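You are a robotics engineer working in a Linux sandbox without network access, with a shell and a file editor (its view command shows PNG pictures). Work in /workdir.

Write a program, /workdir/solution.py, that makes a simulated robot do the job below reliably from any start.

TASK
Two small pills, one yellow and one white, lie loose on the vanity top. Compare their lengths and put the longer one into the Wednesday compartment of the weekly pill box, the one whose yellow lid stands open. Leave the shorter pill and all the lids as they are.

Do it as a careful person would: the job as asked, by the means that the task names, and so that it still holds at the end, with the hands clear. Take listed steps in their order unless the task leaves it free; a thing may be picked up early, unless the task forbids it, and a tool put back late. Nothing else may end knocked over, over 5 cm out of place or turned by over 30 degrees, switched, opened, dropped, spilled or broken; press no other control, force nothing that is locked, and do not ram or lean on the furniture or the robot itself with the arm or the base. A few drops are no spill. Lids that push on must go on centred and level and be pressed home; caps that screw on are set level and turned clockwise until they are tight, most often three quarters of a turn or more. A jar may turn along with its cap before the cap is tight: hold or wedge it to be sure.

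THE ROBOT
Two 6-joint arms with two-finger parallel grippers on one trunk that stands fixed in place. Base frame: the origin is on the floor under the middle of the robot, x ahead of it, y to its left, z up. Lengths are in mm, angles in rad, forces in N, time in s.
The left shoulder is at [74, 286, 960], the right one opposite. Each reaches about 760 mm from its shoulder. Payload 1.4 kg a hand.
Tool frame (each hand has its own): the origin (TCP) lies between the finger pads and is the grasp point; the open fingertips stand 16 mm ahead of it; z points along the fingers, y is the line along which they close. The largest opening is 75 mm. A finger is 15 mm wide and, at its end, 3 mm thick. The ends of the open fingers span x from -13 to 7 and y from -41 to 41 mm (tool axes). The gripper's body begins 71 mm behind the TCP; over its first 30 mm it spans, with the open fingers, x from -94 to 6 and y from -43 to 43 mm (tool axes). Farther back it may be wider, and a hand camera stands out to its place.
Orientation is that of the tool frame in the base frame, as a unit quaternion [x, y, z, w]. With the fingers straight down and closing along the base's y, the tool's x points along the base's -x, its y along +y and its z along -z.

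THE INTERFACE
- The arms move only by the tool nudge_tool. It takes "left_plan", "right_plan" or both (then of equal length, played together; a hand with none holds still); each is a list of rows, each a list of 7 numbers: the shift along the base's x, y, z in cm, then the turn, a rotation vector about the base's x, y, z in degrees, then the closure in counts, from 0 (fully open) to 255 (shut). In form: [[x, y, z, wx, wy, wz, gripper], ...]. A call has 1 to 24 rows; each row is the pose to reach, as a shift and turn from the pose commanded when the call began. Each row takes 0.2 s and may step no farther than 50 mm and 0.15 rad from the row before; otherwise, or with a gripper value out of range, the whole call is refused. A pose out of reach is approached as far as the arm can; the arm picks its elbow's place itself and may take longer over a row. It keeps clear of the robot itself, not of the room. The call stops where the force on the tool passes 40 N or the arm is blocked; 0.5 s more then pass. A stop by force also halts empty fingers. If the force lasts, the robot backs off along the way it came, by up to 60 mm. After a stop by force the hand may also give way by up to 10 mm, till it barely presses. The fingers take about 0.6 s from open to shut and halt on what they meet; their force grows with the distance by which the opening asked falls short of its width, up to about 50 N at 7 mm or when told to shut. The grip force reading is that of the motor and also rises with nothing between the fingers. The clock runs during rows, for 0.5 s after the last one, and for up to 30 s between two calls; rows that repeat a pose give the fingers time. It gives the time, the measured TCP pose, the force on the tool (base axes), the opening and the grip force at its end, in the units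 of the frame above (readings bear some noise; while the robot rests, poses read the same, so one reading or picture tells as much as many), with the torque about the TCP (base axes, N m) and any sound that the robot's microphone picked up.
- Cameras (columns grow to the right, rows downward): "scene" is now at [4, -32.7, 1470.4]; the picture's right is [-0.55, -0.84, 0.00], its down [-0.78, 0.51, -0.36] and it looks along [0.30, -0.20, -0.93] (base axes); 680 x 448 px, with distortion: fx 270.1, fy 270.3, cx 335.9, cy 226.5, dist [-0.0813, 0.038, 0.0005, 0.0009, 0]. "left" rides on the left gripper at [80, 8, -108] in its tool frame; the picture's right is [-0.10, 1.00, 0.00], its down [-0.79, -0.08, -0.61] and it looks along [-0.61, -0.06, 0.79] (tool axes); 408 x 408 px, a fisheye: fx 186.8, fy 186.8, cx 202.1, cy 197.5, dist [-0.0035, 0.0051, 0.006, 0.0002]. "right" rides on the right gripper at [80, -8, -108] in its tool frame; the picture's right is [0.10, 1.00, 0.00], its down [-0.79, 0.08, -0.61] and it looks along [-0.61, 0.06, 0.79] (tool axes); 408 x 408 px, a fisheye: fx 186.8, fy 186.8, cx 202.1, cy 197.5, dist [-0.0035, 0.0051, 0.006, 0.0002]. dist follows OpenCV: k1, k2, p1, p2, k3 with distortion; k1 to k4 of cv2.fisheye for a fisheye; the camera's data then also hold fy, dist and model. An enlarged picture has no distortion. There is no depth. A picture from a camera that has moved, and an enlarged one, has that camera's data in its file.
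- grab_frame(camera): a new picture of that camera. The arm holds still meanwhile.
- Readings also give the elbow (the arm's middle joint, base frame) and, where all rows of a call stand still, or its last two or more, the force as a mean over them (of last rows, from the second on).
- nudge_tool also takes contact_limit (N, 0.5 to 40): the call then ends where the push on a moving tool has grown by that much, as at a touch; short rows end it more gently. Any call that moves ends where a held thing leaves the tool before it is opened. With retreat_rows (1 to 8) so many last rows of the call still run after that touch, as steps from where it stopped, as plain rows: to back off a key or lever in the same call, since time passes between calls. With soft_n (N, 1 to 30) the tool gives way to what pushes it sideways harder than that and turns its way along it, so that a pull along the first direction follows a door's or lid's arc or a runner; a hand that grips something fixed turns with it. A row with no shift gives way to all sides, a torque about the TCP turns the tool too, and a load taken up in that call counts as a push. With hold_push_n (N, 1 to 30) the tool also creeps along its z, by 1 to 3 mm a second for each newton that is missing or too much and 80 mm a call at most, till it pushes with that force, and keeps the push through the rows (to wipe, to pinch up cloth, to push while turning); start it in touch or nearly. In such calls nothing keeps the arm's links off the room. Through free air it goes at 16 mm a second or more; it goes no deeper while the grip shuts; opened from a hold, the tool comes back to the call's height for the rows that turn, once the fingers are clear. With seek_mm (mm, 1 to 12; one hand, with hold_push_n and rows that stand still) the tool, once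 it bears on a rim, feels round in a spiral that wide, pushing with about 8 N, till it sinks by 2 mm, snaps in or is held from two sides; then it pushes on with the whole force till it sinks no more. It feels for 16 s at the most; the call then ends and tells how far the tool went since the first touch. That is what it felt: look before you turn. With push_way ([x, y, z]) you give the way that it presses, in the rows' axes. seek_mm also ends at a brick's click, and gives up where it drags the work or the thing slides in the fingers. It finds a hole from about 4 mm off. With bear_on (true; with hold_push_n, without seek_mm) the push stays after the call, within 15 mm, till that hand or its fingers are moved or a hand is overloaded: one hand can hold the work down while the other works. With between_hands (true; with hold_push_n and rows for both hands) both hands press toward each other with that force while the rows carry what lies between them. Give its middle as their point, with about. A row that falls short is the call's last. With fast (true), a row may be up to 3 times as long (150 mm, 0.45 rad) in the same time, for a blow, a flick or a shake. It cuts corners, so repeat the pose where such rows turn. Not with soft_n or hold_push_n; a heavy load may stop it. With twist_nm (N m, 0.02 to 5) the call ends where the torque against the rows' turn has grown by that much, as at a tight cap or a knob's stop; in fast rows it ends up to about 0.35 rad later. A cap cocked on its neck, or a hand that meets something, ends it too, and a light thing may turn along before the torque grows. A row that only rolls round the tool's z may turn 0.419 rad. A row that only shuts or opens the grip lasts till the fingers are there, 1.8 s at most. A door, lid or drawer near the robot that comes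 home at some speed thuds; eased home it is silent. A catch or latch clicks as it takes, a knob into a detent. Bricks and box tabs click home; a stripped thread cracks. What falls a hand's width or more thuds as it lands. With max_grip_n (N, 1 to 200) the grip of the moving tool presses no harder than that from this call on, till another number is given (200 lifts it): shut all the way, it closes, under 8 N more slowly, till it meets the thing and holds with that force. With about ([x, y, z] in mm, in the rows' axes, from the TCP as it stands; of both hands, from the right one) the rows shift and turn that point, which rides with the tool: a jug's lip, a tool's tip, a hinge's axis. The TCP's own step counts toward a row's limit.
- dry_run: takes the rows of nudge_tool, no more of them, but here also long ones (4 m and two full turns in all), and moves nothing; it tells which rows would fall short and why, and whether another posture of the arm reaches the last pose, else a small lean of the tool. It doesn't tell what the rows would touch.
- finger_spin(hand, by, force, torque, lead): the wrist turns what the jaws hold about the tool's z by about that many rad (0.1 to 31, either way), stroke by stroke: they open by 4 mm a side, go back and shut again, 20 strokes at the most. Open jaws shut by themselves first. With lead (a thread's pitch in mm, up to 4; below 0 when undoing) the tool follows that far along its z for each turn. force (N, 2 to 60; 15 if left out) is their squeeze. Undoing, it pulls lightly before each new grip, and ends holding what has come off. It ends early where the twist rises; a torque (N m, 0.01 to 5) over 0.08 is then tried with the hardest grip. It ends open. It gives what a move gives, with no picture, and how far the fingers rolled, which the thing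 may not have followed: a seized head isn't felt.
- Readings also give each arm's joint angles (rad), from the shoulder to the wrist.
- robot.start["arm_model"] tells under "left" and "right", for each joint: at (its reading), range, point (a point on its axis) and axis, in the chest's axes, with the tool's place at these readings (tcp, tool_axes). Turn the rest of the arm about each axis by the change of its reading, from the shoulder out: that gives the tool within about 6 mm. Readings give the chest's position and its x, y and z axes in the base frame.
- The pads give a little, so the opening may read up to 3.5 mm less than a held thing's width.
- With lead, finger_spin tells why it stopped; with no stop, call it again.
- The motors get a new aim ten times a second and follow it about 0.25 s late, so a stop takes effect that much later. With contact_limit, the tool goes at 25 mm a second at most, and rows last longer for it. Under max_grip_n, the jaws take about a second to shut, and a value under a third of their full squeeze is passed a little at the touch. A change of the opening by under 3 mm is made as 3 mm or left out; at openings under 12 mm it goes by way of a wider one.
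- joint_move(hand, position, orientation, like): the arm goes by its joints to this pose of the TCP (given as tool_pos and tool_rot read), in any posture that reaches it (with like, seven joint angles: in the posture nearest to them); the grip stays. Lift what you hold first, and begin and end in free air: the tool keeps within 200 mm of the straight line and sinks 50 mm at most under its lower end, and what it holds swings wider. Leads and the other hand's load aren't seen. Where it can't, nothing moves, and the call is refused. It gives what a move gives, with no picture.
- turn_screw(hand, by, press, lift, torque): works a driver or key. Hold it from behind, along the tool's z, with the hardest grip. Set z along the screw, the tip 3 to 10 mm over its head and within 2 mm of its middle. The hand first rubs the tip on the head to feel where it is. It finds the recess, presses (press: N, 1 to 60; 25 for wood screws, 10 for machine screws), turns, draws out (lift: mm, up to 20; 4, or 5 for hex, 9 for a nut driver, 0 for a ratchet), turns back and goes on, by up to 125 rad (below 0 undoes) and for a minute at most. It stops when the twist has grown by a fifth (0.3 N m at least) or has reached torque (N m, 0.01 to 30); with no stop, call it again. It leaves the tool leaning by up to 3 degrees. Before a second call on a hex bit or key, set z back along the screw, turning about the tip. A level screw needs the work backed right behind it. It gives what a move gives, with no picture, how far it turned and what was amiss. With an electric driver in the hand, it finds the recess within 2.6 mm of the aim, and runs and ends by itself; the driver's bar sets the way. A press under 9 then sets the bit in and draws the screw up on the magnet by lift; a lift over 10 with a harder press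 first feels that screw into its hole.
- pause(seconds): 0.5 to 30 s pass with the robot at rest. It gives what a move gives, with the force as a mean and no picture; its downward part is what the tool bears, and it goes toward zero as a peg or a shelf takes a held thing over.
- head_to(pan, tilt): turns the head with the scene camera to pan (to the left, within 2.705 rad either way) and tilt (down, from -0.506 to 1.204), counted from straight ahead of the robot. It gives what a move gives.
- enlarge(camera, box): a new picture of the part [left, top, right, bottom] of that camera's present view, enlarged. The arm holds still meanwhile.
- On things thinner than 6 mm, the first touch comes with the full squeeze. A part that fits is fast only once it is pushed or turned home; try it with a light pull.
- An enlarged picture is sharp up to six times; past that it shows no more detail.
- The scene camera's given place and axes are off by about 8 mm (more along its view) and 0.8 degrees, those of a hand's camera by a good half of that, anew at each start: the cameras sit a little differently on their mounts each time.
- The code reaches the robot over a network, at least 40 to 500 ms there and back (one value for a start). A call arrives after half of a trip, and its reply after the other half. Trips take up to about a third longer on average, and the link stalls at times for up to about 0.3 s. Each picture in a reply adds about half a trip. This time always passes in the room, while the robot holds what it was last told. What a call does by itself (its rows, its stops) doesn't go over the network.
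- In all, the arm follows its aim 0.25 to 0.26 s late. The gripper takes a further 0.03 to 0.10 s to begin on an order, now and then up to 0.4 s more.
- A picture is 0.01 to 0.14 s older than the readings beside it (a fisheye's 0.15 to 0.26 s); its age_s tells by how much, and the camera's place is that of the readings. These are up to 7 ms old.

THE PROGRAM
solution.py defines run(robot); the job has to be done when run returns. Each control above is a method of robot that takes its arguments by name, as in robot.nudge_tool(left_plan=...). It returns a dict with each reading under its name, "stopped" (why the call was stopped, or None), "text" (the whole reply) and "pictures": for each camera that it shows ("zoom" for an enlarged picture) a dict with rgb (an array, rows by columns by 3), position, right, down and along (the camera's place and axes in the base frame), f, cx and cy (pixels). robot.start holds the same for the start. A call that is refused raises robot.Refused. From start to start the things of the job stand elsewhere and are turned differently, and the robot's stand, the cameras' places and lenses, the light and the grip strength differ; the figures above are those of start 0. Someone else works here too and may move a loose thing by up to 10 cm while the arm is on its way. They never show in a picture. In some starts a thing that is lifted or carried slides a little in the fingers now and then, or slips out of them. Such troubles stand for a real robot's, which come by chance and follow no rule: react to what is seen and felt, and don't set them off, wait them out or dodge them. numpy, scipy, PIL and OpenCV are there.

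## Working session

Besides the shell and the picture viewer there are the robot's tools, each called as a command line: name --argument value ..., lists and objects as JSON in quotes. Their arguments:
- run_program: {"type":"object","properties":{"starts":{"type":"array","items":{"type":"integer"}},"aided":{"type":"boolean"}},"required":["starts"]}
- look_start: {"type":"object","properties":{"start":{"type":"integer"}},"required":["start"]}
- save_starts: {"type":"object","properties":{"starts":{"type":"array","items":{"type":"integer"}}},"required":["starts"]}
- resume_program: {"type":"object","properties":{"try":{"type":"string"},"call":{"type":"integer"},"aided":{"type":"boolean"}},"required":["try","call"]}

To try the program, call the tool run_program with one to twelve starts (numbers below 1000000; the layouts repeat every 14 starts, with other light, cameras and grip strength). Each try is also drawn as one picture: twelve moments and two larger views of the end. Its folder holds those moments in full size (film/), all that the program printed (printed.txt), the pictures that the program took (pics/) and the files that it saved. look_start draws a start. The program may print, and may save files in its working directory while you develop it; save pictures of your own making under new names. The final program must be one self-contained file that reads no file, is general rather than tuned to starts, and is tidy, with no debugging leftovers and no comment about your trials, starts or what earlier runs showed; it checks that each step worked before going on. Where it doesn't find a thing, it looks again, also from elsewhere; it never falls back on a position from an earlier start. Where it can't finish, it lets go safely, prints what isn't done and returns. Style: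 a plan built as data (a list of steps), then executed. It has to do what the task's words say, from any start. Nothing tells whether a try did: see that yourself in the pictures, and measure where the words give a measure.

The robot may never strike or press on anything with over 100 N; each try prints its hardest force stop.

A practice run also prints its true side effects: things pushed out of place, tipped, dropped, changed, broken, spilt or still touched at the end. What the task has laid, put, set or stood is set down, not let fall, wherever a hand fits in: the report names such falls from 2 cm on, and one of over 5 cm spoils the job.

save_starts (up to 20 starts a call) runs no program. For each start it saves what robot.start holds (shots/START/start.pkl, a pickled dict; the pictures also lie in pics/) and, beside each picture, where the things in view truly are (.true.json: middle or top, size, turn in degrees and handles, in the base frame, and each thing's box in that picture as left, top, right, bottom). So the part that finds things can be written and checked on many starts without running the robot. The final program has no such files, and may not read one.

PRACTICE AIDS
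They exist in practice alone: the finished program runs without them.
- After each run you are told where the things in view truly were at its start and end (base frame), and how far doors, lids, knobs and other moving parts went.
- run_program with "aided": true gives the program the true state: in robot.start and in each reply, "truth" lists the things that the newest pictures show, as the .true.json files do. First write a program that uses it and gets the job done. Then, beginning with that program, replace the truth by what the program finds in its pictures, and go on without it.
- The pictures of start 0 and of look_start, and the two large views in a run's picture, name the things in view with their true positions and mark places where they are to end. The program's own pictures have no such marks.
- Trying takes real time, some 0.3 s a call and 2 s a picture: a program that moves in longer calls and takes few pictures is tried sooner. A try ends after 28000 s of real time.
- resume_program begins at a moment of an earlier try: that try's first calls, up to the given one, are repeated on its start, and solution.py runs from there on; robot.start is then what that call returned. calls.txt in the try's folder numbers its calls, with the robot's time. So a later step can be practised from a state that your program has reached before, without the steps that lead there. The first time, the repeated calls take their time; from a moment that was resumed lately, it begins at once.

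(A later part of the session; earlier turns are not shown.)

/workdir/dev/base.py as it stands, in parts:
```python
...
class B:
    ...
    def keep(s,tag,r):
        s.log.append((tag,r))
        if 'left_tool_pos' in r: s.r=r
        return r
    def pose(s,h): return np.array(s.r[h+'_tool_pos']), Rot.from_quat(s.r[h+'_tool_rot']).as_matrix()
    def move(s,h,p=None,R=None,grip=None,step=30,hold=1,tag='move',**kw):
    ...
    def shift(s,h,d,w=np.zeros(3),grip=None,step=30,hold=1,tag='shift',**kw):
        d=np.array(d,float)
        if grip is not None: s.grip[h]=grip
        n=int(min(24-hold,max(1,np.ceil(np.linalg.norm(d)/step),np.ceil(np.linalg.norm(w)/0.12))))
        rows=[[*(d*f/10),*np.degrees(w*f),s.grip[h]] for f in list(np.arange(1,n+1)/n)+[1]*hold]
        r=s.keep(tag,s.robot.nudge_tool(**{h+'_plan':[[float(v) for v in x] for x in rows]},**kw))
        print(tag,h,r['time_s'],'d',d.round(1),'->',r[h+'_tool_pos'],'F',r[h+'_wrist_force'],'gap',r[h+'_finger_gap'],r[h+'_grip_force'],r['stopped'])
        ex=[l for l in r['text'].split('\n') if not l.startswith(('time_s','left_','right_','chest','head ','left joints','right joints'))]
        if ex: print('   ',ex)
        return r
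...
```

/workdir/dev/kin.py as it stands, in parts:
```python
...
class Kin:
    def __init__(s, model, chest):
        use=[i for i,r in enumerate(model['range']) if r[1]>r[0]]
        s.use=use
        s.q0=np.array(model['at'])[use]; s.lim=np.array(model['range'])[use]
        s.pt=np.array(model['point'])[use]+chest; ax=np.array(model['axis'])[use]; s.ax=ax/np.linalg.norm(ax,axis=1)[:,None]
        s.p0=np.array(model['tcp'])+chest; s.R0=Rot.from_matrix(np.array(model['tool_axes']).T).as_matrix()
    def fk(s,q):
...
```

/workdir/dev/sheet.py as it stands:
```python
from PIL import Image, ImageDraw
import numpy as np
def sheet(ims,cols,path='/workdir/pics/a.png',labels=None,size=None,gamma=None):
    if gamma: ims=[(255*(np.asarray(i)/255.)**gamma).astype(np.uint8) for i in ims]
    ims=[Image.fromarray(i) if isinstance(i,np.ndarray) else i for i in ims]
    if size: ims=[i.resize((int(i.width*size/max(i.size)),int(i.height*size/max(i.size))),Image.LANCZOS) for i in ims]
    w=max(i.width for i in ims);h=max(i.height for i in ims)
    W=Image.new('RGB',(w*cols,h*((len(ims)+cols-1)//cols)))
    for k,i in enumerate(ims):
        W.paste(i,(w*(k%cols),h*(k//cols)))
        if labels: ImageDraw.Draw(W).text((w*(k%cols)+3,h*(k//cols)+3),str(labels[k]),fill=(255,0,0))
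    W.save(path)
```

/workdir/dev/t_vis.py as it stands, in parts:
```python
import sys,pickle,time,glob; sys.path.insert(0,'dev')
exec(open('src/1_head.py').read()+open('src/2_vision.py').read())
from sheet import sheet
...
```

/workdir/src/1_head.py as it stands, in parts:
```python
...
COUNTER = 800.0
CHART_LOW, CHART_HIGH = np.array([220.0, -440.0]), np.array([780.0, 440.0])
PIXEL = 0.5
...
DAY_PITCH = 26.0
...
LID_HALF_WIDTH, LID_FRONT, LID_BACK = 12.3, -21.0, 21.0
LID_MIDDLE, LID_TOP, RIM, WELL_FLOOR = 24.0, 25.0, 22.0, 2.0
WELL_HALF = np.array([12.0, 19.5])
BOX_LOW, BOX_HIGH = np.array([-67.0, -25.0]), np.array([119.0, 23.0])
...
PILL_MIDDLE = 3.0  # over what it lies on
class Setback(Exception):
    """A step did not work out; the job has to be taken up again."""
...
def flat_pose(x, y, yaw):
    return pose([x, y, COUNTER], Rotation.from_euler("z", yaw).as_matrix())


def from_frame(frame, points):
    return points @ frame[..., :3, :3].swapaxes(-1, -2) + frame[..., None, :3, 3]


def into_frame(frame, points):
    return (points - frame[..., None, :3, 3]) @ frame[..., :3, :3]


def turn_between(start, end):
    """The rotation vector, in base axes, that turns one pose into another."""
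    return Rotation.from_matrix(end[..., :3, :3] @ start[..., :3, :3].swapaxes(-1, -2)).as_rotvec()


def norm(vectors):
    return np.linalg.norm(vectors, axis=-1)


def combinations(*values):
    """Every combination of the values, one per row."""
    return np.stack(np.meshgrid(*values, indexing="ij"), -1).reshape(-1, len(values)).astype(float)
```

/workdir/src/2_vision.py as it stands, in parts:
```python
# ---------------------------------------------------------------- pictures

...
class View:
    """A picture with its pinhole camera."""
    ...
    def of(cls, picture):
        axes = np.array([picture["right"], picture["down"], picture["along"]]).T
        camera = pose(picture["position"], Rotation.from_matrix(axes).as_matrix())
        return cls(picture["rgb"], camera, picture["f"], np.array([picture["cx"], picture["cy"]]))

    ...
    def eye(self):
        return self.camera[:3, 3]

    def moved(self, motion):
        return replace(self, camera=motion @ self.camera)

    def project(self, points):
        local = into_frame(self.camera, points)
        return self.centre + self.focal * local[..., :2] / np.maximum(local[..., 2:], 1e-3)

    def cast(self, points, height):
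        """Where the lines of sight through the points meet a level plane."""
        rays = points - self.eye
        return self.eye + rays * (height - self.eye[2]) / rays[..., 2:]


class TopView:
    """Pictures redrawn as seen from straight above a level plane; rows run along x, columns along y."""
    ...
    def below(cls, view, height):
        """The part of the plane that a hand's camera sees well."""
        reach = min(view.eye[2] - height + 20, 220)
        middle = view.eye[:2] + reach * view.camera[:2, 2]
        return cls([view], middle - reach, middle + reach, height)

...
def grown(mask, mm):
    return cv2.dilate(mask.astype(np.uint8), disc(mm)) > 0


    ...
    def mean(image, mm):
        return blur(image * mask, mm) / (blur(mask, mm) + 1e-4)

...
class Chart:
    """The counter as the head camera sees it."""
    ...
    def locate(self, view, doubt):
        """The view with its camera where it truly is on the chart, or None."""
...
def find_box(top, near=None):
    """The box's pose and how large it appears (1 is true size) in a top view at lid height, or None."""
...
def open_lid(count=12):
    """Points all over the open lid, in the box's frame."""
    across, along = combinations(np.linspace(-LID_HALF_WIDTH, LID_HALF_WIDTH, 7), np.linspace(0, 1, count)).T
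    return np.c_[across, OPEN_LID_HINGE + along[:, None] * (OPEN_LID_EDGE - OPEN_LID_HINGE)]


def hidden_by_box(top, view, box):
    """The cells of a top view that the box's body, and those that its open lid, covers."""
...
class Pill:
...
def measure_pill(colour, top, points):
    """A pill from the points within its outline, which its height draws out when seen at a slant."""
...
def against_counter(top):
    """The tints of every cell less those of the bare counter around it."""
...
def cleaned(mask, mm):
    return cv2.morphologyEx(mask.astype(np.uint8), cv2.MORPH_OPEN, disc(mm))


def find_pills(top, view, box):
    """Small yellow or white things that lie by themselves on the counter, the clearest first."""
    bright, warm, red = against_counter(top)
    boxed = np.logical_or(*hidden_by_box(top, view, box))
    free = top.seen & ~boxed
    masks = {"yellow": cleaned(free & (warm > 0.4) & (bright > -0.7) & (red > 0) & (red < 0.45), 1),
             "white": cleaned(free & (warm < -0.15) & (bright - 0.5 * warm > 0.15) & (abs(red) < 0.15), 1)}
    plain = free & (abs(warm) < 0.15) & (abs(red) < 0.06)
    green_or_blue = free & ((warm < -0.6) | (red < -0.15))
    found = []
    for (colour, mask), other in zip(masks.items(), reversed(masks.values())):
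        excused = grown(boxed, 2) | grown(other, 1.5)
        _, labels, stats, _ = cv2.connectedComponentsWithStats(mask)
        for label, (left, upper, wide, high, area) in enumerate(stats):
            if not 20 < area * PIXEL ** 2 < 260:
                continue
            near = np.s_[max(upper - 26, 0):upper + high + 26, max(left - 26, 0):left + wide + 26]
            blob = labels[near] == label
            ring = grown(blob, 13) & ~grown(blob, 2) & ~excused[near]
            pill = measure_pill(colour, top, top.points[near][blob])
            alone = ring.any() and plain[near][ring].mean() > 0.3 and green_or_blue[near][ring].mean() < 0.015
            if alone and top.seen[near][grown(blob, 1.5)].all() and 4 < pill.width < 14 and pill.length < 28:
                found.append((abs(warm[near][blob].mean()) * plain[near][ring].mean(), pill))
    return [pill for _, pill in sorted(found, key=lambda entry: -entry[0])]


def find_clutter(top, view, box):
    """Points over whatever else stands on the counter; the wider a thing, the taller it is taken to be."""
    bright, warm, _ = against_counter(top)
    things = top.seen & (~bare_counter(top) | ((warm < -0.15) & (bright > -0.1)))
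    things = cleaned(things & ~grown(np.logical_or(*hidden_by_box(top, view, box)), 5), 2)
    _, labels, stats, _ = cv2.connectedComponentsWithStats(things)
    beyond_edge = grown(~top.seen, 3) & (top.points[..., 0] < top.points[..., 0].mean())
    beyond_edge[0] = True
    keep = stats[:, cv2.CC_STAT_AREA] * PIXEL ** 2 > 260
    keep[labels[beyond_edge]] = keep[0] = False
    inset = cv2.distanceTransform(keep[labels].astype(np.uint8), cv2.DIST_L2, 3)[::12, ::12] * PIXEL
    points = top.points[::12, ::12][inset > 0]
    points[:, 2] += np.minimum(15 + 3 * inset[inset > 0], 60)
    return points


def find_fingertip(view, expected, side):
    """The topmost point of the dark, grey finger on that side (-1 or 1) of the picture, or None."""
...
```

```bash
cd /workdir; python - <<'E'
s=open('src/2_vision.py').read()
a=s.index("def find_pills"); b=s.index("def find_clutter")
s=s[:a]+'''def pill_sized(mask):
    """The patches of a mask that are as large as a pill, numbered from 1."""
    _, labels, stats, _ = cv2.connectedComponentsWithStats(cleaned(mask, 1))
    area = stats[:, cv2.CC_STAT_AREA] * PIXEL ** 2
    fits = (20 < area) & (area < 260)
    return (np.cumsum(fits) * fits)[labels]


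def find_pills(top, view, box):
    """Small yellow or white things that lie by themselves on the counter, the clearest first."""
    bright, warm, red = against_counter(top)
    boxed = np.logical_or(*hidden_by_box(top, view, box))
    free = top.seen & ~boxed
    strength = {"yellow": warm / 0.4 * ((bright > -0.8) & (red > 0) & (red < 0.45)),
                "white": (bright - warm / 2) / 0.16 * ((warm < -0.1) & (abs(red) < 0.15))}
    patches = {colour: pill_sized(free & (image > 1)) for colour, image in strength.items()}
    excused = grown(boxed | (sum(patches.values()) > 0), 2)
    plain = free & (abs(warm) < 0.15) & (abs(red) < 0.06)
    green_or_blue = free & ((warm < -0.6) | (red < -0.15))
    found = []
    for colour, labels in patches.items():
        for label in range(1, labels.max() + 1):
            rows, columns = np.nonzero(labels == label)
            near = np.s_[max(rows.min() - 24, 0):rows.max() + 25, max(columns.min() - 24, 0):columns.max() + 25]
            blob = labels[near] == label
            ring, wide_ring = (grown(blob, mm) & ~excused[near] for mm in (6, 12))
            pill = measure_pill(colour, top, top.points[near][blob])
            vivid, alone = strength[colour][near][blob].mean(), plain[near][ring].sum() / (ring.sum() + 1)
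            whole = top.seen[near][grown(blob, 1.5)].all() and 4 < pill.width < 14 and pill.length < 28
            if whole and vivid > 1.45 and alone > 0.5 and green_or_blue[near][wide_ring].mean() < 0.015:
                found.append((vivid * alone ** 2, pill))
    return [pill for _, pill in sorted(found, key=lambda entry: -entry[0])]


'''+s[b:]
open('src/2_vision.py','w').write(s)
E
python dev/t_vis.py | cut -c1-230
cat > src/3_arm.py <<'E'
# ---------------------------------------------------------------- the arms

TIP = pose([1, 0, 16])  # the middle of the flat fingertips in the tool frame; hand poses are of this point
TIP_CORNER = np.array([5.5, 1.7, -0.3])  # the corner that the hand's camera sees, y counted from the pad
FULL_GAP, GRIP_FORCE = 75.0, 7.0
STICTION = np.array([5, 13, 10, 9, 7, 6]) / 1000  # how far a joint may stick short of its aim, in rad
ELBOW_ROOM = np.array([0.1, 0.1, 0.5, 0.1, 0.15, 0.12])  # kept to the ends of the joints' ranges
RADIUS = 150.0  # weighs a turn against a shift


class Arm:
    """One arm. It keeps the joint angles it was last told, and by how much the hand is truly off them."""

    def __init__(self, robot, name):
        self.robot, self.name, self.reading = robot, name, robot.start
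        model, chest = robot.start["arm_model"][name], np.array(robot.start["chest position"])
        self.used = np.ptp(model["range"], axis=1) > 0
        self.home, self.limits, self.pivots, axes = (np.array(model[key])[self.used] for key in ("at", "range", "point", "axis"))
        self.pivots, self.axes = self.pivots + chest, axes / norm(axes)[:, None]
        self.tool = pose(model["tcp"] + chest, Rotation.from_matrix(np.transpose(model["tool_axes"])).as_matrix())
        self.lens = View.of(robot.start["pictures"][name])
        self.joints, self.opening = self.home.copy(), FULL_GAP
        self.bend, self.shift = np.zeros(6), np.zeros(3)
        self.tip = None

    # -- kinematics

    def chain(self, joints):
        """The tool's pose at these joint angles, and every joint's axis with a point on it."""
        frame, axes, pivots = np.eye(4), [], []
        for turn, axis, pivot in zip(np.moveaxis(joints - self.home, -1, 0), self.axes, self.pivots):
            rotation = Rotation.from_rotvec(turn[..., None] * axis).as_matrix()
            frame = frame @ pose(pivot - rotation @ pivot, rotation)
            axes.append(frame[..., :3, :3] @ axis)
            pivots.append(frame[..., :3, :3] @ pivot + frame[..., :3, 3])
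        return frame @ self.tool, np.stack(axes, -2), np.stack(pivots, -2)

    def forward(self, joints):
        """The hand's true pose when the arm is told these angles, and its Jacobian."""
        tool, axes, pivots = self.chain(joints + self.bend)
        hand = tool @ TIP
        jacobian = np.concatenate([np.cross(axes, hand[..., None, :3, 3] - pivots), RADIUS * axes], -1)
        return pose(self.shift) @ hand, jacobian.swapaxes(-1, -2)

    @property
    def pose(self):
        return self.forward(self.joints)[0]

    @property
    def gap(self):
        return self.reading[self.name + "_finger_gap"]

    def inverse(self, goals, seed=None):
        """Joint angles that come nearest to the goals, and by how much they miss."""
        joints = np.broadcast_to(self.home if seed is None else seed, goals.shape[:-2] + (6,))
        for _ in range(25):
            reached, jacobian = self.forward(joints)
            error = np.concatenate([(goals - reached)[..., :3, 3], RADIUS * turn_between(reached, goals)], -1)
            across = jacobian.swapaxes(-1, -2)
            step = np.linalg.solve(across @ jacobian + 100 * np.eye(6), across @ error[..., None])[..., 0]
            step *= 0.5 / np.maximum(abs(step).max(-1, keepdims=True), 0.5)
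            joints = np.clip(joints + step, *(self.limits + np.outer(ELBOW_ROOM / 2, [1, -1])).T)
            if abs(step).max() < 1e-4:
                break
        return joints, norm(error)

    def strain(self, goals):
        """0 where the goals are reached with ease, up to 1 at the ends of the joints' ranges, else infinite."""
        joints, miss = self.inverse(goals)
        room = np.minimum(joints - self.limits[:, 0], self.limits[:, 1] - joints) - ELBOW_ROOM / 2
        return np.where(miss < 0.5, np.clip(1 - room / 0.35, 0, 1).max(-1) ** 2, np.inf)

    def line(self, start, goal, stride):
        """Joint angles that take the fingertips straight from the start angles to a goal pose."""
        end = self.inverse(goal)[0]
        first, last = self.forward(np.array([start, end]))[0][:, :3, 3]
        count = int(max(norm(last - first) / stride, abs(end - start).sum() / 0.1)) + 1
        share = np.linspace(0, 1, count + 1)[1:, None]
        joints = start + share * (end - start)
        return self.inverse(pose(first + share * (last - first), self.forward(joints)[0][:, :3, :3]), joints)[0]

    # -- moving

    def read_pose(self):
        rotation = Rotation.from_quat(self.reading[self.name + "_tool_rot"]).as_matrix()
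        return pose(self.reading[self.name + "_tool_pos"], rotation)

    def play(self, path, **options):
        """Go through these joint angles, one row each."""
        for first in range(0, len(path), 24):
            part = np.asarray(path[first:first + 24])
            start, tools = self.chain(self.joints)[0], self.chain(part)[0]
            closure = np.full(len(part), round(255 * (1 - self.opening / FULL_GAP)))
            rows = np.c_[(tools - start)[:, :3, 3] / 10, np.degrees(turn_between(start, tools)), closure]
            self.reading = self.robot.nudge_tool(**{self.name + "_plan": rows.tolist()}, **options)
            self.joints = part[-1]
            if self.reading["stopped"] or norm((self.read_pose() - tools[-1])[:3, 3]) > 25:
                self.joints = np.array(self.reading[self.name + "_joint angles"])[self.used]
                raise Setback(f"the {self.name} arm stopped short ({self.reading['stopped'] or 'out of reach'})")

    def move(self, goal, stride=20):
        self.play(self.line(self.joints, goal, stride))

    def ease(self, goal):
        """Go a short way and come to rest exactly: the joints quiver, ever less, so that none sticks."""
        path = self.line(self.joints, goal, 3)
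        signs = combinations(*[(1, -1)] * 6)
        quiver = STICTION * signs[norm((signs * STICTION) @ self.forward(path[-1])[1][:3].T).argmin()]
        sizes = np.r_[np.full(len(path), 1.6), np.linspace(1.8, 0.2, max(23 - len(path), 15)), 0]
        path = path[np.minimum(np.arange(len(sizes)), len(path) - 1)]
        self.play(path + np.outer(sizes * (-1) ** np.arange(len(sizes)), quiver))

    def grip(self, opening):
        self.opening = opening
        self.play([self.joints] * 4, max_grip_n=GRIP_FORCE)

    # -- seeing

    def picture(self, half_angle, upward):
        middle, half = self.lens.centre - [0, upward * self.lens.focal], half_angle * self.lens.focal
        box = np.r_[middle - half, middle + half].round().astype(int).tolist()
        return View.of(self.robot.enlarge(camera=self.name, box=box)["pictures"]["zoom"])

    def find_own_tips(self):
        """Measure where the fingertips are in the hand's camera, which never sits quite as given."""
        sights = []
        for opening in (FULL_GAP, 64, 20):
            self.grip(opening)
            view = self.picture(0.4, 0.08).moved(np.linalg.inv(self.read_pose() @ TIP))
            for side in (-1, 1):
                corner = (TIP_CORNER + [0, self.gap / 2, 0]) * [1, side, 1]
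                pixel = find_fingertip(view, view.project(corner[None])[0], side)
                if pixel is not None:
                    sights.append((view, corner, pixel))

        def misfit(offset):
            return np.ravel([view.project(corner[None] + offset) - pixel for view, corner, pixel in sights])

        if len(sights) >= 4:
            fit = least_squares(misfit, np.zeros(3), loss="cauchy")
            sides = [corner[1] for (_, corner, _), miss in zip(sights, norm(fit.fun.reshape(-1, 2))) if miss < 2]
            if len(sides) >= 4 and np.ptp(sides) > 45 and norm(fit.x) < 15:
                self.tip = TIP @ pose(fit.x)
        return self.tip is not None

    def look(self, chart):
        """A picture of the hand's camera, placed on the chart, and the hand's true pose."""
        for doubt, half_angle, upward in ((20, 0.6, 0.2), (60, 0.75, 0.25)):
            hand = self.read_pose() @ (TIP if self.tip is None else self.tip)
            view = self.picture(half_angle, upward).moved(self.pose @ np.linalg.inv(hand))
            placed = chart.locate(view, doubt)
            if placed is not None:
                true = placed.camera @ np.linalg.inv(view.camera) @ self.pose
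                if norm(turn_between(self.pose, true)) < 0.3:
                    return placed, true
        raise Setback(f"the {self.name} hand cannot tell where it is over the counter")

    def learn(self, true):
        """Take the hand's true pose into account from now on: its turn as a bend of the wrist, the rest as a shift."""
        for _ in range(3):
            reached, jacobian = self.forward(self.joints)
            self.bend[3:] += np.linalg.solve(jacobian[3:, 3:], RADIUS * turn_between(reached, true))
        self.shift += (true - self.pose)[:3, 3]


# ---------------------------------------------------------------- planning

RELEASE_OPENING = 3.5  # how far the fingers part to let go


def hand_rotation(yaw, pitch, roll):
    """Fingers down with the camera toward the yaw, then leant toward the camera and sideways (degrees)."""
    angles = np.stack(np.broadcast_arrays(yaw, pitch, roll), -1)
    return Rotation.from_euler("ZYX", angles, degrees=True).as_matrix() @ np.diag([1.0, -1, -1])


def raised(hands, height):
    """The hands drawn up in the plane of their fingers."""
    across = hands[..., :3, 1]
    up = [0, 0, 1] - across * across[..., 2:]
    return pose(hands[..., :3, 3] + up / up[..., 2:] * np.asarray(height)[..., None], hands[..., :3, :3])


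def clearance(hands, gap, points, load=0):
    """How far each hand stays from the points. A held pill stands out to half-length load."""
    gaps = np.broadcast_to(gap, len(hands))[:, None]
    result = []
    for part in np.array_split(np.arange(len(hands)), len(hands) // 200 + 1):
        x, y, z = np.moveaxis(into_frame(hands[part], points).astype(np.float32), -1, 0)
        y, up = abs(y), -z
        thickness = np.interp(up, [0, 10, 20, 30, 87], [3, 5, 6.5, 8, 31])
        fingers = [z, x - 6, -(x + 6 + 0.93 * up) / 1.37, y - gaps[part] / 2 - thickness, up - 87]
        pill = [z - 1, abs(x) - load, y - gaps[part] / 2, up - 7]
        body = [abs(x + 45) - 50, y - 50, 87 - up]
        camera = [abs(x - 50) - 47, y - 26, 106 - up]
        solids = [np.maximum.reduce(faces) for faces in (fingers, pill, body, camera)]
        result.append(np.minimum.reduce(solids).min(-1, initial=50))
    return np.concatenate(result)


def box_points():
    """Points on the box that a hand from above would meet first, in the box's frame."""
    def outline(low, high, height, step):
        xs, ys = (np.linspace(a, b, int((b - a) / step) + 2) for a, b in zip(low, high))
        return np.r_[combinations(xs, ys[[0, -1]], [height]), combinations(xs[[0, -1]], ys, [height])]

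    beside = DAY_PITCH - LID_HALF_WIDTH
    parts = [outline(-WELL_HALF, WELL_HALF, height, 2.5) for height in (RIM, RIM - 7, RIM - 14)]
    for left, right in ((BOX_LOW[0], -beside), (beside, BOX_HIGH[0])):
        parts.append(outline([left, BOX_LOW[1]], [right, BOX_HIGH[1]], LID_TOP, 3.5))
        parts.append(combinations(np.arange(left + 4, right, 8), [-14, -5, 5, 14], [LID_TOP]))
    parts.append(combinations(np.arange(-12, 13, 3), [LID_FRONT], [RIM]))
    return np.concatenate(parts + [open_lid()])


def pill_points(pill):
    """Points over a pill's outline."""
    angles = np.linspace(0, 2 * np.pi, 20, endpoint=False)
    outline = np.c_[np.cos(angles) * (pill.length + 1) / 2, np.sin(angles) * (pill.width + 1) / 2, np.full(20, PILL_MIDDLE)]
    turn = Rotation.from_euler("z", pill.heading).as_matrix()
    return from_frame(pose(pill.middle, turn), np.r_[outline, [[0, 0, PILL_MIDDLE]]])


@dataclass
class Hold:
    """A pose of the hand at a pill: the fingers' gap on it, the gap to open to, and how good that is."""
    pose: np.ndarray
    gap: float
    opening: float
    score: float


def best_of(arm, hands, scores, height, like):
    """The best of the hands that the arm reaches, also from that height above; None if there is none."""
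    if like is not None:
        scores = scores - 2 * norm(turn_between(like, hands))
    order = np.argsort(-scores)[:np.isfinite(scores).sum()]
    best, top = None, -np.inf
    for part in np.array_split(order, len(order) // 300 + 1):
        if len(part) == 0 or scores[part[0]] <= top:
            break
        total = scores[part] - 4 * np.maximum(arm.strain(hands[part]), arm.strain(raised(hands[part], height)))
        if total.max() > top:
            best, top = part[total.argmax()], total.max()
    return best, top


def plan_pinch(arm, pill, obstacles, like=None):
    """The best way to pinch the pill: across if there is room, else by its ends."""
    flip, skew, pitch, roll, offset, air = combinations(
        (0, 180), (0, -12, 12, -25, 25, 90), (0, 8, 16, 24, 32, 40), (0, -7, 7), (0, -2.5, 2.5), (2.5, 4)).T
    rotation = hand_rotation(np.degrees(pill.heading) + flip + skew, pitch, roll)
    gap = np.where(skew == 90, pill.length, pill.width)
    opening = pill.width + (pill.length - pill.width) * abs(np.sin(np.radians(skew))) + 2 * air
    hands = pose(pill.middle, rotation) @ pose(np.outer(offset + np.minimum(pitch, 30) / 9, [-1, 0, 0]))
    lowest = hands[:, 2, 3] - 6 * abs(hands[:, 2, 0]) - (opening / 2 + 3) * abs(hands[:, 2, 1])
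    hands = hands @ pose(np.outer((pill.middle[2] - PILL_MIDDLE - lowest) / hands[:, 2, 2], [0, 0, 1]))
    near = obstacles[norm(obstacles - pill.middle) < 170]
    clear = np.minimum(*(clearance(raised(hands, height), opening, near) for height in (0, 25)))
    scores = (2 * np.minimum(clear, 3) + 0.5 * np.minimum(clear, 8) + 1.5 * air - 0.05 * pitch - 0.25 * abs(roll)
              - np.where(skew == 90, 4.5, 0.1 * abs(skew)) - 0.5 * abs(offset) * (1 + pitch / 15))
    best, score = best_of(arm, hands, np.where(clear > 0.8, scores, -np.inf), 40, like)
    return None if best is None else Hold(hands[best], gap[best], opening[best], score)


def plan_release(arm, box, gap, load, like=None):
    """The best way to let go of a pill in the well: as deep as leaves the fingers some air."""
    yaw, pitch, roll, offset, height = combinations(
        np.arange(0, 360, 10), (0, 10, 20, 30, 40), (0, -8, 8, -16, 16), (0, -4, 4), (9, 11.5, 14, 17)).T
    rotation = hand_rotation(yaw, pitch, roll)
    middle = rotation @ [-0.465, 0, -1]
    lean = middle / middle[:, 2:] * 0.7 * (RIM - height)[:, None] * [1, 1, 0]
    hands = pose(np.c_[0 * offset, offset, height] - lean, rotation)
    points = box_points()
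    points = points[(abs(points[:, 0]) < 40) | (points[:, 2] > LID_TOP)]
    opening = gap + RELEASE_OPENING
    clear = clearance(hands, opening, points, load)
    scores = 3 * np.minimum(clear, 2) + 0.3 * np.minimum(clear, 4) - 0.4 * height - 0.03 * pitch - 0.08 * abs(roll) - 0.1 * abs(offset)
    scores[clear < 0.4] = -np.inf
    fair = np.isfinite(scores)
    scores[fair] -= 0.6 * np.maximum(8 - clearance(raised(hands[fair], 28), opening, points, load), 0)
    best, score = best_of(arm, box @ hands, scores, 30, like)
    return None if best is None else Hold(box @ hands[best], gap, opening, score)


def plan_vantage(arm, point):
    """A pose from which the hand's camera looks down on the point as steeply as the arm allows."""
    rotation = hand_rotation(*combinations(np.arange(0, 360, 20), (-15, 0, 15, 30, 45), (-20, 0, 20)).T)
    sight = rotation @ [-0.3, 0, 0.95]
    hands = pose(point - 250 * sight - rotation @ [79, 0, -124], rotation)
    scores = np.where(hands[:, 2, 3] > COUNTER + 90, -30 * sight[:, 2], -np.inf)
    best, score = best_of(arm, hands, scores, 0, arm.pose)
    return None if best is None else Hold(hands[best], 0, 20, score)


E
cat > dev/t_plan.py <<'E'
import sys,pickle,time; sys.path.insert(0,'dev')
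exec(''.join(open(f'src/{f}.py').read() for f in ('1_head','2_vision','3_arm')))
np.set_printoptions(linewidth=200,suppress=True,precision=1)
L={0:((366,-163,13),(464,-177),(479,-59,-46)),1:((416,-119,-170),(455,-81),(460,10,33)),2:((403,-159,-49),(410,-116),(467,-30,0)),3:((464,-136,57),(466,-123),(532,-190,-99)),4:((378,-198,152),(382,-186),(455,-81,78)),5:((585,-71,-162),(463,-127),(516,-4,1)),6:((434,-161,-24),(399,-120),(481,23,73)),7:((498,227,59),(490,-10),(589,-7,115)),8:((387,-9,33),(411,-96),(481,-115,-98)),9:((462,-87,144),(449,-111),(473,7,176)),10:((303,-100,-134),(398,-97),(386,-49,179)),11:((303,-163,-66),(409,-153),(491,-106,105)),12:((426,-137,-158),(441,-85),(444,20,-92)),13:((407,57,-45),(470,-65),(508,30,-97))}
class Rb: pass
def ypr(T): return Rotation.from_matrix(T[:3,:3]@np.diag([1,-1,-1])).as_euler('ZYX',degrees=True)
def scene(s):
    c,t,b=L[s]; box=flat_pose(b[0],b[1],np.radians(b[2]))@pose([-26,0,0])
    cap=Pill('yellow',np.array([c[0],c[1],803.]),np.radians(c[2]),14.4,7.4); tab=Pill('white',np.array([*t,803.]),0,8.4,7.8)
    rb=Rb(); rb.start=pickle.load(open(f'shots/{s}/start.pkl','rb'))
    return rb,box,cap,tab
if __name__=='__main__':
  for s in L:
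    rb,box,cap,tab=scene(s)
    obs=np.r_[from_frame(box,box_points()),pill_points(tab)]
    for h in ('right','left'):
        arm=Arm(rb,h); t0=time.time()
        g=plan_pinch(arm,cap,obs); t1=time.time()
        if g is None: print(s,h,'no pinch'); continue
        r=plan_release(arm,box,g.gap,8 if g.gap<10 else 4); t2=time.time()
        loc=r and np.linalg.inv(box)@r.pose
        print(s,h,'pinch %.1f'%g.score,ypr(g.pose)-[L[s][0][2],0,0],g.pose[:3,3]-cap.middle,'open %.1f clr %.1f'%(g.opening,clearance(g.pose[None],g.opening,obs)[0]),'| rel',r and ('%.1f'%r.score,ypr(loc),loc[:3,3],'%.1f'%clearance(loc[None],r.opening,box_points(),8)[0]),'t %.1f %.1f'%(t1-t0,t2-t1))
E
python dev/t_plan.py
```

```text
013_start14 [469.28 -63.16] -45.3 1.0163 ['yellow [ 375.53 -187.96] h11 15.4x7.8', 'white [ 474.09 -202.23] h60 8.4x7.8'] 533 [1.44 0.95 2.02 0.56]
013_start15 [443.36   6.33] 33.4 1.0039 ['yellow [ 422.04 -108.53] h11 15.0x7.9', 'white [461.51 -70.98] h84 8.4x7.7'] 650 [1.4  0.91 1.83 0.56]
013_start16 [440.4  -27.67] 0.9 0.9809 ['yellow [ 403.95 -153.76] h133 14.9x7.6', 'yellow [ 771.06 -308.36] h50 6.8x4.9', 'white [ 410.8  -112.09] h56 8.1x7.8'] 812 [1.21 0.86 1.73 0.53]
013_start17 [ 543.1  -160.64] -98.7 1.0192 [] 607 [1.19 0.87 1.72 0.53]
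013_start18 [458.35 -94.88] 78.0 0.9849 ['yellow [ 388.38 -185.9 ] h155 14.9x7.4', 'yellow [ 747.01 -386.89] h43 7.0x5.1', 'white [ 392.74 -173.66] h78 8.4x7.7'] 628 [1.27 0.86 1.81 0.56]
013_start19 [491.13  -4.79] 1.0 0.996 ['yellow [585.58 -71.93] h17 15.2x7.3', 'white [ 463.99 -127.83] h75 8.2x7.8'] 655 [1.33 0.91 1.79 0.57]
013_start20 [469.63  -2.09] 72.6 0.9957 ['yellow [ 430.08 -161.18] h156 15.3x7.7', 'white [ 394.96 -119.74] h60 8.5x7.7'] 810 [1.17 0.87 1.63 0.55]
009_start2 [457.68 -48.31] -0.4 1.0023 ['yellow [ 418.57 -175.25] h131 14.8x7.9', 'white [ 426.21 -133.12] h83 8.2x7.7'] 506 [0.89 0.84 1.26 0.52]
010_start8 [495.27 -97.42] -98.5 1.022 ['white [ 419.51 -104.11] h68 8.4x7.9'] 545 [0.81 0.89 1.38 0.54]
0 right pinch 16.0 [-180.    0.    0.] [ 0.  0. -3.] open 15.4 clr 50.0 | rel ('0.6', array([180.,  10.,   0.]), array([-1.5,  0. , 14. ]), '2.2') t 0.1 0.2
0 left pinch 13.2 [-192.   32.    0.] [3.8 0.1 0.2] open 16.9 clr 50.0 | rel ('0.4', array([180.,  20.,   0.]), array([-0.5,  0. , 14. ]), '2.1') t 0.1 0.2
1 right pinch 16.0 [0. 0. 0.] [ 0.  0. -3.] open 15.4 clr 21.0 | rel ('0.8', array([180.,  10.,   0.]), array([-1.5, -0. , 14. ]), '2.2') t 0.1 0.2
1 left pinch 14.4 [ 0. 32. -0.] [3.8 0.7 0.2] open 15.4 clr 30.9 | rel ('0.5', array([180.,  10.,   0.]), array([-1.5, -0. , 14. ]), '2.2') t 0.1 0.2
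2 right pinch 16.0 [180.   0.   0.] [ 0.  0. -3.] open 15.4 clr 18.7 | rel ('0.8', array([180.,  10.,   0.]), array([-1.5,  0. , 14. ]), '2.2') t 0.1 0.2
2 left pinch 14.4 [180.  32.   0.] [ 2.5 -2.9  0.2] open 15.4 clr 16.8 | rel ('0.4', array([180.,  20.,   0.]), array([-0.5,  0. , 14. ]), '2.1') t 0.1 0.2
3 right pinch 9.2 [-180.   40.   -7.] [1.5 2.4 1.9] open 15.4 clr 2.8 | rel ('0.4', array([-0., 20., -0.]), array([ 0.5,  0. , 14. ]), '2.1') t 0.1 0.2
3 left pinch 7.8 [25. 32. -7.] [-0.4 -3.   1.4] open 18.4 clr 3.2 | rel None t 0.1 0.3
4 right pinch 5.3 [-270.   40.   -7.] [1.2 2.2 2.2] open 22.4 clr 3.1 | rel ('0.8', array([180.,  10.,   0.]), array([-1.5, -0. , 14. ]), '2.2') t 0.1 0.2
4 left no pinch
5 right pinch 14.4 [ 0. 32.  0.] [3.6 1.2 0.2] open 15.4 clr 23.7 | rel ('0.4', array([180.,  20.,   0.]), array([-0.5, -0. , 14. ]), '2.1') t 0.1 0.2
5 left pinch 4.7 [-12.  40.   7.] [-0.5  0.2  1.9] open 16.9 clr 15.9 | rel ('0.4', array([180.,  20.,   0.]), array([-0.5, -0. , 14. ]), '2.1') t 0.3 0.2
6 right pinch 16.0 [180.   0.   0.] [ 0.  0. -3.] open 15.4 clr 38.0 | rel ('0.4', array([180.,  20.,   0.]), array([-0.5,  0. , 14. ]), '2.1') t 0.1 0.2
6 left pinch 14.4 [180.  32.   0.] [ 3.5 -1.6  0.2] open 15.4 clr 33.1 | rel ('-0.0', array([-0., 20.,  0.]), array([ 0.5,  0. , 14. ]), '2.1') t 0.1 0.2
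7 right no pinch
7 left pinch 16.0 [-180.    0.    0.] [ 0.  0. -3.] open 15.4 clr 50.0 | rel ('-5.1', array([  0.,  30., -16.]), array([-0.3,  3.1, 17. ]), '1.8') t 0.1 0.3
8 right pinch 15.6 [-180.    0.    0.] [ 0.  0. -3.] open 15.4 clr 38.6 | rel ('0.8', array([-0., 10., -0.]), array([ 1.5,  0. , 14. ]), '2.2') t 0.1 0.2
8 left pinch 16.0 [-180.    0.    0.] [ 0.  0. -3.] open 15.4 clr 38.6 | rel ('-0.9', array([180.,  20., -16.]), array([-0.6,  1.5, 14. ]), '2.0') t 0.1 0.2
9 right pinch 15.8 [0. 0. 0.] [ 0.  0. -3.] open 15.4 clr 10.7 | rel ('0.4', array([-0., 20., -0.]), array([ 0.5,  0. , 14. ]), '2.1') t 0.1 0.2
9 left pinch 14.8 [ 0. 24.  0.] [ 2.6 -1.9 -0.6] open 15.4 clr 11.2 | rel ('0.4', array([-0., 20., -0.]), array([ 0.5,  0. , 14. ]), '2.1') t 0.1 0.2
10 right pinch 14.5 [ 0. 24.  0.] [ 2.2  2.3 -0.6] open 15.4 clr 7.4 | rel ('0.8', array([90.,  0.,  0.]), array([ 0. ,  2.6, 14. ]), '2.0') t 0.1 0.2
10 left pinch 15.7 [180.   0.   0.] [ 0.  0. -3.] open 15.4 clr 10.6 | rel ('0.6', array([ 0., 10., -0.]), array([ 1.5,  0. , 14. ]), '2.2') t 0.1 0.2
11 right pinch 16.0 [0. 0. 0.] [ 0.  0. -3.] open 15.4 clr 50.0 | rel ('0.6', array([180.,  10.,   0.]), array([-1.5, -0. , 14. ]), '2.2') t 0.1 0.2
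11 left pinch 15.2 [180.  16.   0.] [ 0.9 -2.  -1.3] open 15.4 clr 50.0 | rel ('-2.5', array([  0.,  30., -16.]), array([-0.3, -0.9, 17. ]), '2.0') t 0.1 0.2
12 right pinch 16.0 [0. 0. 0.] [ 0.  0. -3.] open 15.4 clr 26.3 | rel ('0.4', array([ 0., 20.,  0.]), array([ 0.5,  0. , 14. ]), '2.1') t 0.1 0.2
12 left pinch 12.8 [-12.  40.   0.] [3.6 0.6 0.9] open 16.9 clr 32.8 | rel ('0.8', array([180.,  10.,   0.]), array([-1.5,  0. , 14. ]), '2.2') t 0.1 0.2
13 right pinch 14.7 [180.   0.   0.] [ 0.  0. -3.] open 15.4 clr 27.9 | rel ('-0.9', array([-0., 20., 16.]), array([ 0.6,  1.5, 14. ]), '2.0') t 0.1 0.2
13 left pinch 15.9 [180.   0.   0.] [ 0.  0. -3.] open 15.4 clr 27.9 | rel ('0.1', array([180.,  20.,   0.]), array([-0.5,  0. , 14. ]), '2.1') t 0.1 0.2
```

```bash
cd /workdir; python - <<'E'
s=open('src/3_arm.py').read()
s=s.replace("""    scores = (2 * np.minimum(clear, 3) + 0.5 * np.minimum(clear, 8) + 1.5 * air - 0.05 * pitch - 0.25 * abs(roll)
              - np.where(skew == 90, 4.5, 0.1 * abs(skew)) - 0.5 * abs(offset) * (1 + pitch / 15))
""","""    scores = (3 * np.minimum(clear, 2) + 0.4 * np.minimum(clear, 8) + 1.5 * air - (pitch / 20) ** 2 - 0.35 * abs(roll)
              - np.where(skew == 90, 4.5, 0.1 * abs(skew)) - 0.5 * abs(offset) * (1 + pitch / 15))
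""")
s+='''def plan_route(arm, goal, gap, obstacles, load=0):
    """Waypoints to the goal: level for as far as that is clear, then over what is in the way."""
    def level(hand, height):
        return raised(hand, height - hand[2, 3])

    def sweep(start, end):
        hands = np.r_[[start], arm.forward(arm.line(arm.inverse(start)[0], end, 6))[0]]
        return hands, clearance(hands, gap, obstacles, load)

    start = level(arm.pose, max(arm.pose[2, 3], SKIM))
    hands, clear = sweep(start, level(goal, start[2, 3]))
    stop = hands[max(np.argmax(np.r_[clear < BERTH, True]) - 1, 0)]
    for height in np.arange(max(start[2, 3], goal[2, 3]), COUNTER + 160, 6):
        _, clear = sweep(level(stop, height), level(goal, height))
        if clear.min() >= min(BERTH, clear[0] - 0.5, clear[-1] - 0.5):
            return [start, stop, level(stop, height), level(goal, height), goal]
    raise Setback("there is no clear way for the hand")


'''
s=s.replace("""RELEASE_OPENING = 3.5  # how far the fingers part to let go
""","""RELEASE_OPENING = 3.5  # how far the fingers part to let go
SKIM, BERTH = COUNTER + 18, 11.0  # a travelling hand's least height, and its distance from things
""")
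open('src/3_arm.py','w').write(s)
s=open('src/2_vision.py').read()
a=s.index("def find_clutter")
s=s[:a]+'''def shows_in_well(view, box, colour):
    """Whether a pill of that colour is to be seen in the open well."""
    top = TopView([view], box[:2, 3] - 30, box[:2, 3] + 30, COUNTER + WELL_FLOOR + PILL_MIDDLE)
    inside = top.seen & ~grown(hidden_by_box(top, view, box)[1], 1)
    for points in (top.points, view.cast(top.points, COUNTER + LID_TOP)):
        inside &= (abs(into_frame(box, points)[..., :2]) < WELL_HALF).all(-1)
    if not inside.any():
        return False
    hue, saturation, value = cv2.split(cv2.cvtColor(top.rgb / 255, cv2.COLOR_RGB2HSV))
    if colour == "yellow":
        alike = (abs(hue - 42) < 14) & (saturation > 0.5)
    else:
        alike = (saturation < 0.25) & (value > 1.25 * np.median(value[inside]))
    return cleaned(inside & alike, 1).sum() * PIXEL ** 2 > 15


'''+s[a:]
open('src/2_vision.py','w').write(s)
E
cat > src/4_job.py <<'E'
# ---------------------------------------------------------------- the job

PARKING = {"right": [230, -420, 980], "left": [230, 420, 980]}
HEAD_TILT = 0.98
TILES = [(x, y, COUNTER) for x in (365, 600) for y in (-260, 0, 260)]


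class Job:
    """What is known of the scene, and the steps of the work. A step that fails raises Setback."""

    def __init__(self, robot):
        self.robot = robot
        self.arms = [Arm(robot, name) for name in PARKING]
        self.arm = self.head = self.chart = self.box = self.clutter = self.hold = self.longer = None
        self.head_error, self.pills, self.holding = np.eye(4), {}, False

    # -- helpers

    @property
    def pill(self):
        return self.pills[self.longer]

    @property
    def load(self):
        """How far a held pill stands out from the middle of the fingers, with room for it to slide."""
        return (self.pill.length + self.pill.width - self.hold.gap) / 2 + 1.5 if self.holding else 0

    def obstacles(self):
        others = [pill_points(pill) for colour, pill in self.pills.items() if colour != self.longer]
        return np.concatenate([from_frame(self.box, box_points()), self.clutter, *others])

    def head_view(self, point, half_angle):
        """An enlarged picture of the head camera around a point."""
        half = half_angle * self.head.focal * np.array([1, 0.66])
        middle = np.clip(self.head.project(np.array([point]))[0], half, self.head.rgb.shape[1::-1] - half)
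        box = np.r_[middle - half, middle + half].astype(int).tolist()
        return View.of(self.robot.enlarge(camera="scene", box=box)["pictures"]["zoom"]).moved(self.head_error)

    def check_hold(self):
        if self.holding and not self.hold.gap - 3.5 < self.arm.gap < self.pill.length + 1.5:
            self.holding = False
            raise Setback(f"the pill is not between the fingers (gap {self.arm.gap:.1f} mm)")

    def travel(self, goal):
        """Take the hand to the goal, around whatever is in the way, and let it settle there."""
        arm = self.arm
        if norm((goal - arm.pose)[:2, 3]) > 8 or norm(turn_between(arm.pose, goal)) > 0.2:
            gap = arm.gap + 2
            for waypoint in plan_route(arm, goal, gap, self.obstacles(), self.load)[:-1]:
                if abs(waypoint - arm.pose)[:3] @ [50, 50, 50, 1] @ np.ones(3) > 2:
                    arm.move(waypoint, 12 if self.holding else 20)
                    self.check_hold()
        if goal[2, 3] < arm.pose[2, 3] - 30:
            arm.move(raised(goal, 20))
        arm.ease(goal)
        self.check_hold()

    def look(self):
        """Learn from the hand's camera where the hand, the box and the pills are. Returns the pills in view."""
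        view, true = self.arm.look(self.chart)
        self.arm.learn(true)
        found = find_box(TopView.below(view, COUNTER + LID_MIDDLE), self.box)
        if found:
            self.box = found[0]
        seen = {}
        for pill in find_pills(TopView.below(view, COUNTER + PILL_MIDDLE), view, self.box):
            known = self.pills.get(pill.colour, pill)
            if abs(pill.length - known.length) < 2.5:
                seen.setdefault(pill.colour, replace(pill, length=known.length, width=known.width))
        return view, bool(found), seen

    def off_by(self, goal):
        """The hand's distance from the goal, with a turn counted at the fingers' edge."""
        return norm((goal - self.arm.pose)[:3, 3] * [1, 1, 0.5]) + 10 * norm(turn_between(self.arm.pose, goal))

    # -- steps

    def park(self):
        """Take the hands up and out to the sides."""
        for arm in self.arms:
            if arm.pose[2, 3] < COUNTER + 90:
                arm.move(raised(arm.pose, COUNTER + 90 - arm.pose[2, 3]), 10)
            arm.move(pose(PARKING[arm.name], hand_rotation(180, 0, 0)), 25)

    def survey(self):
        """Chart the counter with the head camera; the known pitch of the lids sets the scale."""
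        self.robot.head_to(pan=0, tilt=HEAD_TILT)
        self.head = View.of(self.robot.grab_frame(camera="scene")["pictures"]["scene"])
        views = [self.head_view(tile, 0.24) for tile in TILES]
        found = find_box(TopView(views, CHART_LOW, CHART_HIGH, COUNTER + LID_MIDDLE))
        if not found:
            raise Setback("the pill box is not in sight")
        self.box, scale = found
        nearer = pose((views[0].eye - self.box[:3, 3] - [0, 0, LID_MIDDLE]) * (1 / scale - 1))
        self.head_error, views = nearer @ self.head_error, [view.moved(nearer) for view in views]
        self.chart = Chart(views)
        self.clutter = find_clutter(self.chart.top, views[0], self.box)
        pills = find_pills(TopView(views, CHART_LOW, CHART_HIGH, COUNTER + PILL_MIDDLE), views[0], self.box)
        self.pills = {pill.colour: pill for pill in reversed(pills)}

    def compare(self):
        if self.longer is None:
            if len(self.pills) < 2:
                raise Setback("not both pills are in sight")
            self.longer = max(self.pills.values(), key=lambda pill: pill.length).colour
            print(", ".join(f"the {pill.colour} pill is {pill.length:.0f} mm long" for pill in self.pills.values()))
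        if self.longer not in self.pills:
            raise Setback("the pill is not in sight")

    def choose_hand(self):
        options = []
        for arm in self.arms:
            pinch = plan_pinch(arm, self.pill, self.obstacles())
            release = pinch and plan_release(arm, self.box, pinch.gap, 8)
            if release:
                options.append((pinch.score + release.score, arm, pinch))
        if not options:
            raise Setback("neither hand can take the pill to the well")
        _, self.arm, self.hold = max(options, key=lambda option: option[0])

    def close_in(self):
        """Bring the open fingers down over the pill, looking at every stage."""
        arm = self.arm
        for height, tolerance in ((85, 15), (32, 4), (12, 1)):
            for _ in range(6):
                self.travel(raised(self.hold.pose, height))
                if arm.tip is None and not arm.find_own_tips():
                    raise Setback("the hand's camera does not make out the fingertips")
                if abs(arm.opening - self.hold.opening) > 1.5:
                    arm.grip(self.hold.opening)
                _, _, seen = self.look()
                if self.longer not in seen:
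                    raise Setback("the pill is no longer where it was")
                self.pills.update(seen)
                self.hold = plan_pinch(arm, self.pill, self.obstacles(), self.hold.pose)
                if self.hold is None:
                    raise Setback("the fingers have no room at the pill")
                if self.off_by(raised(self.hold.pose, height)) < tolerance:
                    break
            else:
                raise Setback("the hand does not settle over the pill")

    def pinch(self):
        """Rest the fingertips on the counter on either side of the pill, close them gently and lift."""
        arm = self.arm
        arm.ease(raised(self.hold.pose, -1))
        _, true = arm.look(self.chart)
        arm.grip(0)
        self.holding = True
        self.check_hold()
        arm.ease(raised(self.hold.pose, 15))
        self.check_hold()

    def carry(self):
        """Bring the pill to rest just over the well."""
        arm = self.arm
        view = self.head_view(self.box[:3, 3], 0.35)
        found = find_box(TopView([view], self.box[:2, 3] - 230, self.box[:2, 3] + 230, COUNTER + LID_MIDDLE), self.box)
        if found:
            self.box = found[0]
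        like = None
        for height, tolerance in ((LID_TOP + 15, 4), (LID_TOP + 6, 0.9)):
            for _ in range(6):
                release = plan_release(arm, self.box, self.hold.gap, self.load, like)
                if release is None:
                    raise Setback("the hand does not fit into the well")
                over = raised(release.pose, COUNTER + height - release.pose[2, 3])
                if like is not None and self.off_by(over) < tolerance:
                    break
                self.travel(over)
                if not self.look()[1]:
                    raise Setback("the pill box is no longer where it was")
                like = release.pose
            else:
                raise Setback("the hand does not settle over the well")
        self.hold = release

    def put_in(self):
        """Lower the pill into the well, part the fingers a little and draw them out."""
        arm = self.arm
        arm.ease(self.hold.pose)
        self.check_hold()
        _, true = arm.look(self.chart)
        arm.grip(self.hold.opening)
        self.holding = False
        arm.ease(raised(self.hold.pose, 22))
        arm.move(raised(self.hold.pose, 75), 10)

    def inspect(self):
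        """Look into the well from above."""
        vantage = plan_vantage(self.arm, self.box[:3, 3])
        self.travel(vantage.pose)
        view, _, seen = self.look()
        if not shows_in_well(view, self.box, self.longer):
            raise Setback("the pill is not to be seen in the well")


PLAN = [
    ("clear the view", Job.park),
    ("look over the counter", Job.survey),
    ("compare the pills", Job.compare),
    ("choose a hand", Job.choose_hand),
    ("reach for the longer pill", Job.close_in),
    ("pick it up", Job.pinch),
    ("carry it to the Wednesday well", Job.carry),
    ("put it in", Job.put_in),
    ("see that it is there", Job.inspect),
    ("take the hands away", Job.park),
]


def run(robot):
    job = Job(robot)
    for _ in range(2):
        try:
            for name, step in PLAN:
                step(job)
        except Setback as trouble:
            print(f"could not {name}: {trouble}")
        else:
            print(f"done: the {job.longer} pill is in the Wednesday well")
            return
E
cat > dev/shim.py <<'E'


# ======== DEV SHIM (not part of the solution) ========
import pickle as _pk, traceback as _tb, time as _tm
np.set_printoptions(linewidth=200,suppress=True,precision=1)
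_LOG=[]; _TXT=[]; _J={}
def _say(*a): _TXT.append(' '.join(str(x) for x in a))
def _ypr(T): return Rotation.from_matrix(T[:3,:3]@np.diag([1,-1,-1])).as_euler('ZYX',degrees=True)
class _Rb:
    def __init__(s,r): s.r=r; s.start=r.start; s.Refused=r.Refused; s.n=0; _LOG.append(('start',{},r.start))
    def __getattr__(s,k):
        f=getattr(s.r,k)
        def g(**kw):
            r=f(**kw); s.n+=1; _LOG.append((k,kw,r))
            if k=='nudge_tool':
                h='left' if 'left_plan' in kw else 'right'
                ex=[l for l in r['text'].split('\n') if not l.startswith(('time_s','left_','right_','chest','head ','left joints','right joints','truth'))]
                if ex or r['stopped']: _say(f'  !#{s.n}',h,r['stopped'],str(ex)[:300],r[h+'_tool_pos'],r[h+'_finger_gap'])
            return r
        return g
def _wrap(cls,name,post):
    f=getattr(cls,name)
    def g(s,*a,**k):
        r=f(s,*a,**k); post(s,r,*a); return r
    setattr(cls,name,g)
def _look(s,r,*a):
    j=_J['j']; _LOG.append(('placed',{},dict(camera=r[0].camera,true=r[1],box=j.box,hold=j.hold and j.hold.pose)))
    rel=np.linalg.inv(j.hold.pose)@r[1] if j.hold else np.eye(4)
    _say(f'  #{s.robot.n} look true',r[1][:3,3],'miss',(r[1]-s.pose)[:3,3],np.degrees(turn_between(s.pose,r[1])),'vs hold',(r[1]-j.hold.pose)[:3,3] if j.hold else '','gap',s.gap)
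_wrap(Arm,'look',_look)
_wrap(Arm,'find_own_tips',lambda s,r:_say('  tips',None if s.tip is None else (s.tip-TIP)[:3,3]))
_wrap(Arm,'grip',lambda s,r,o:_say(f'  #{s.robot.n} grip %.1f ->'%o,s.gap,s.reading[s.name+'_grip_force']) if o<19 or s.tip is not None else None)
def _bx(b): return f'{b[:2,3]} %.1f'%np.degrees(np.arctan2(b[1,0],b[0,0]))
def _pl(ps): return [f'{p.colour[0]} {p.middle} h{np.degrees(p.heading)%180:.0f} {p.length:.1f}x{p.width:.1f}' for p in ps.values()]
_wrap(Job,'look',lambda s,r:_say('      box',_bx(s.box) if r[1] else '-',_pl(r[2])))
_run=run
_init=Job.__init__
def _i(s,r): _init(s,r); _J['j']=s
Job.__init__=_i
def _step(name,f):
    def g(job,*a):
        _say(f'== {name} (#{job.robot.n})')
        try: r=f(job,*a)
        except Setback as e: _say('  SETBACK',e); raise
        if f.__name__=='survey': _say('  box',_bx(job.box),_pl(job.pills),'head',job.head_error[:3,3]); _LOG.append(('survey',{},dict(box=job.box,head=job.head_error)))
        if f.__name__ in('choose_hand','close_in','carry') and job.hold: _say('  ',job.arm.name,'hold',job.hold.pose[:3,3],_ypr(job.hold.pose),'in box',_ypr(np.linalg.inv(job.box)@job.hold.pose),'gap %.1f open %.1f score %.1f'%(job.hold.gap,job.hold.opening,job.hold.score))
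        return r
    return g
for _k,_v in list(globals().items()):
    if isinstance(_v,list) and _v and isinstance(_v[0],tuple) and len(_v[0])==2 and callable(_v[0][1]) and not _k.startswith('_'):
        _v[:]=[(n,_step(n,f) if f.__name__!='g' else f) for n,f in _v]
def run(robot):
    try: _run(_Rb(robot))
    except Exception: _say(_tb.format_exc()); print('CRASH',_tb.format_exc()[-600:])
    finally:
        open('dev.txt','w').write('\n'.join(_TXT)+'\n'); _pk.dump(_LOG,open('log.pkl','wb'))
E
cat > dev/build.sh <<'E'
#!/bin/bash
cd /workdir; cat src/1_head.py src/2_vision.py src/3_arm.py src/4_job.py > solution.py
[ "$1" = final ] || cat dev/shim.py >> solution.py
python -m py_compile solution.py && wc -l solution.py
E
chmod +x dev/build.sh; dev/build.sh
```

```text
1039 solution.py
```

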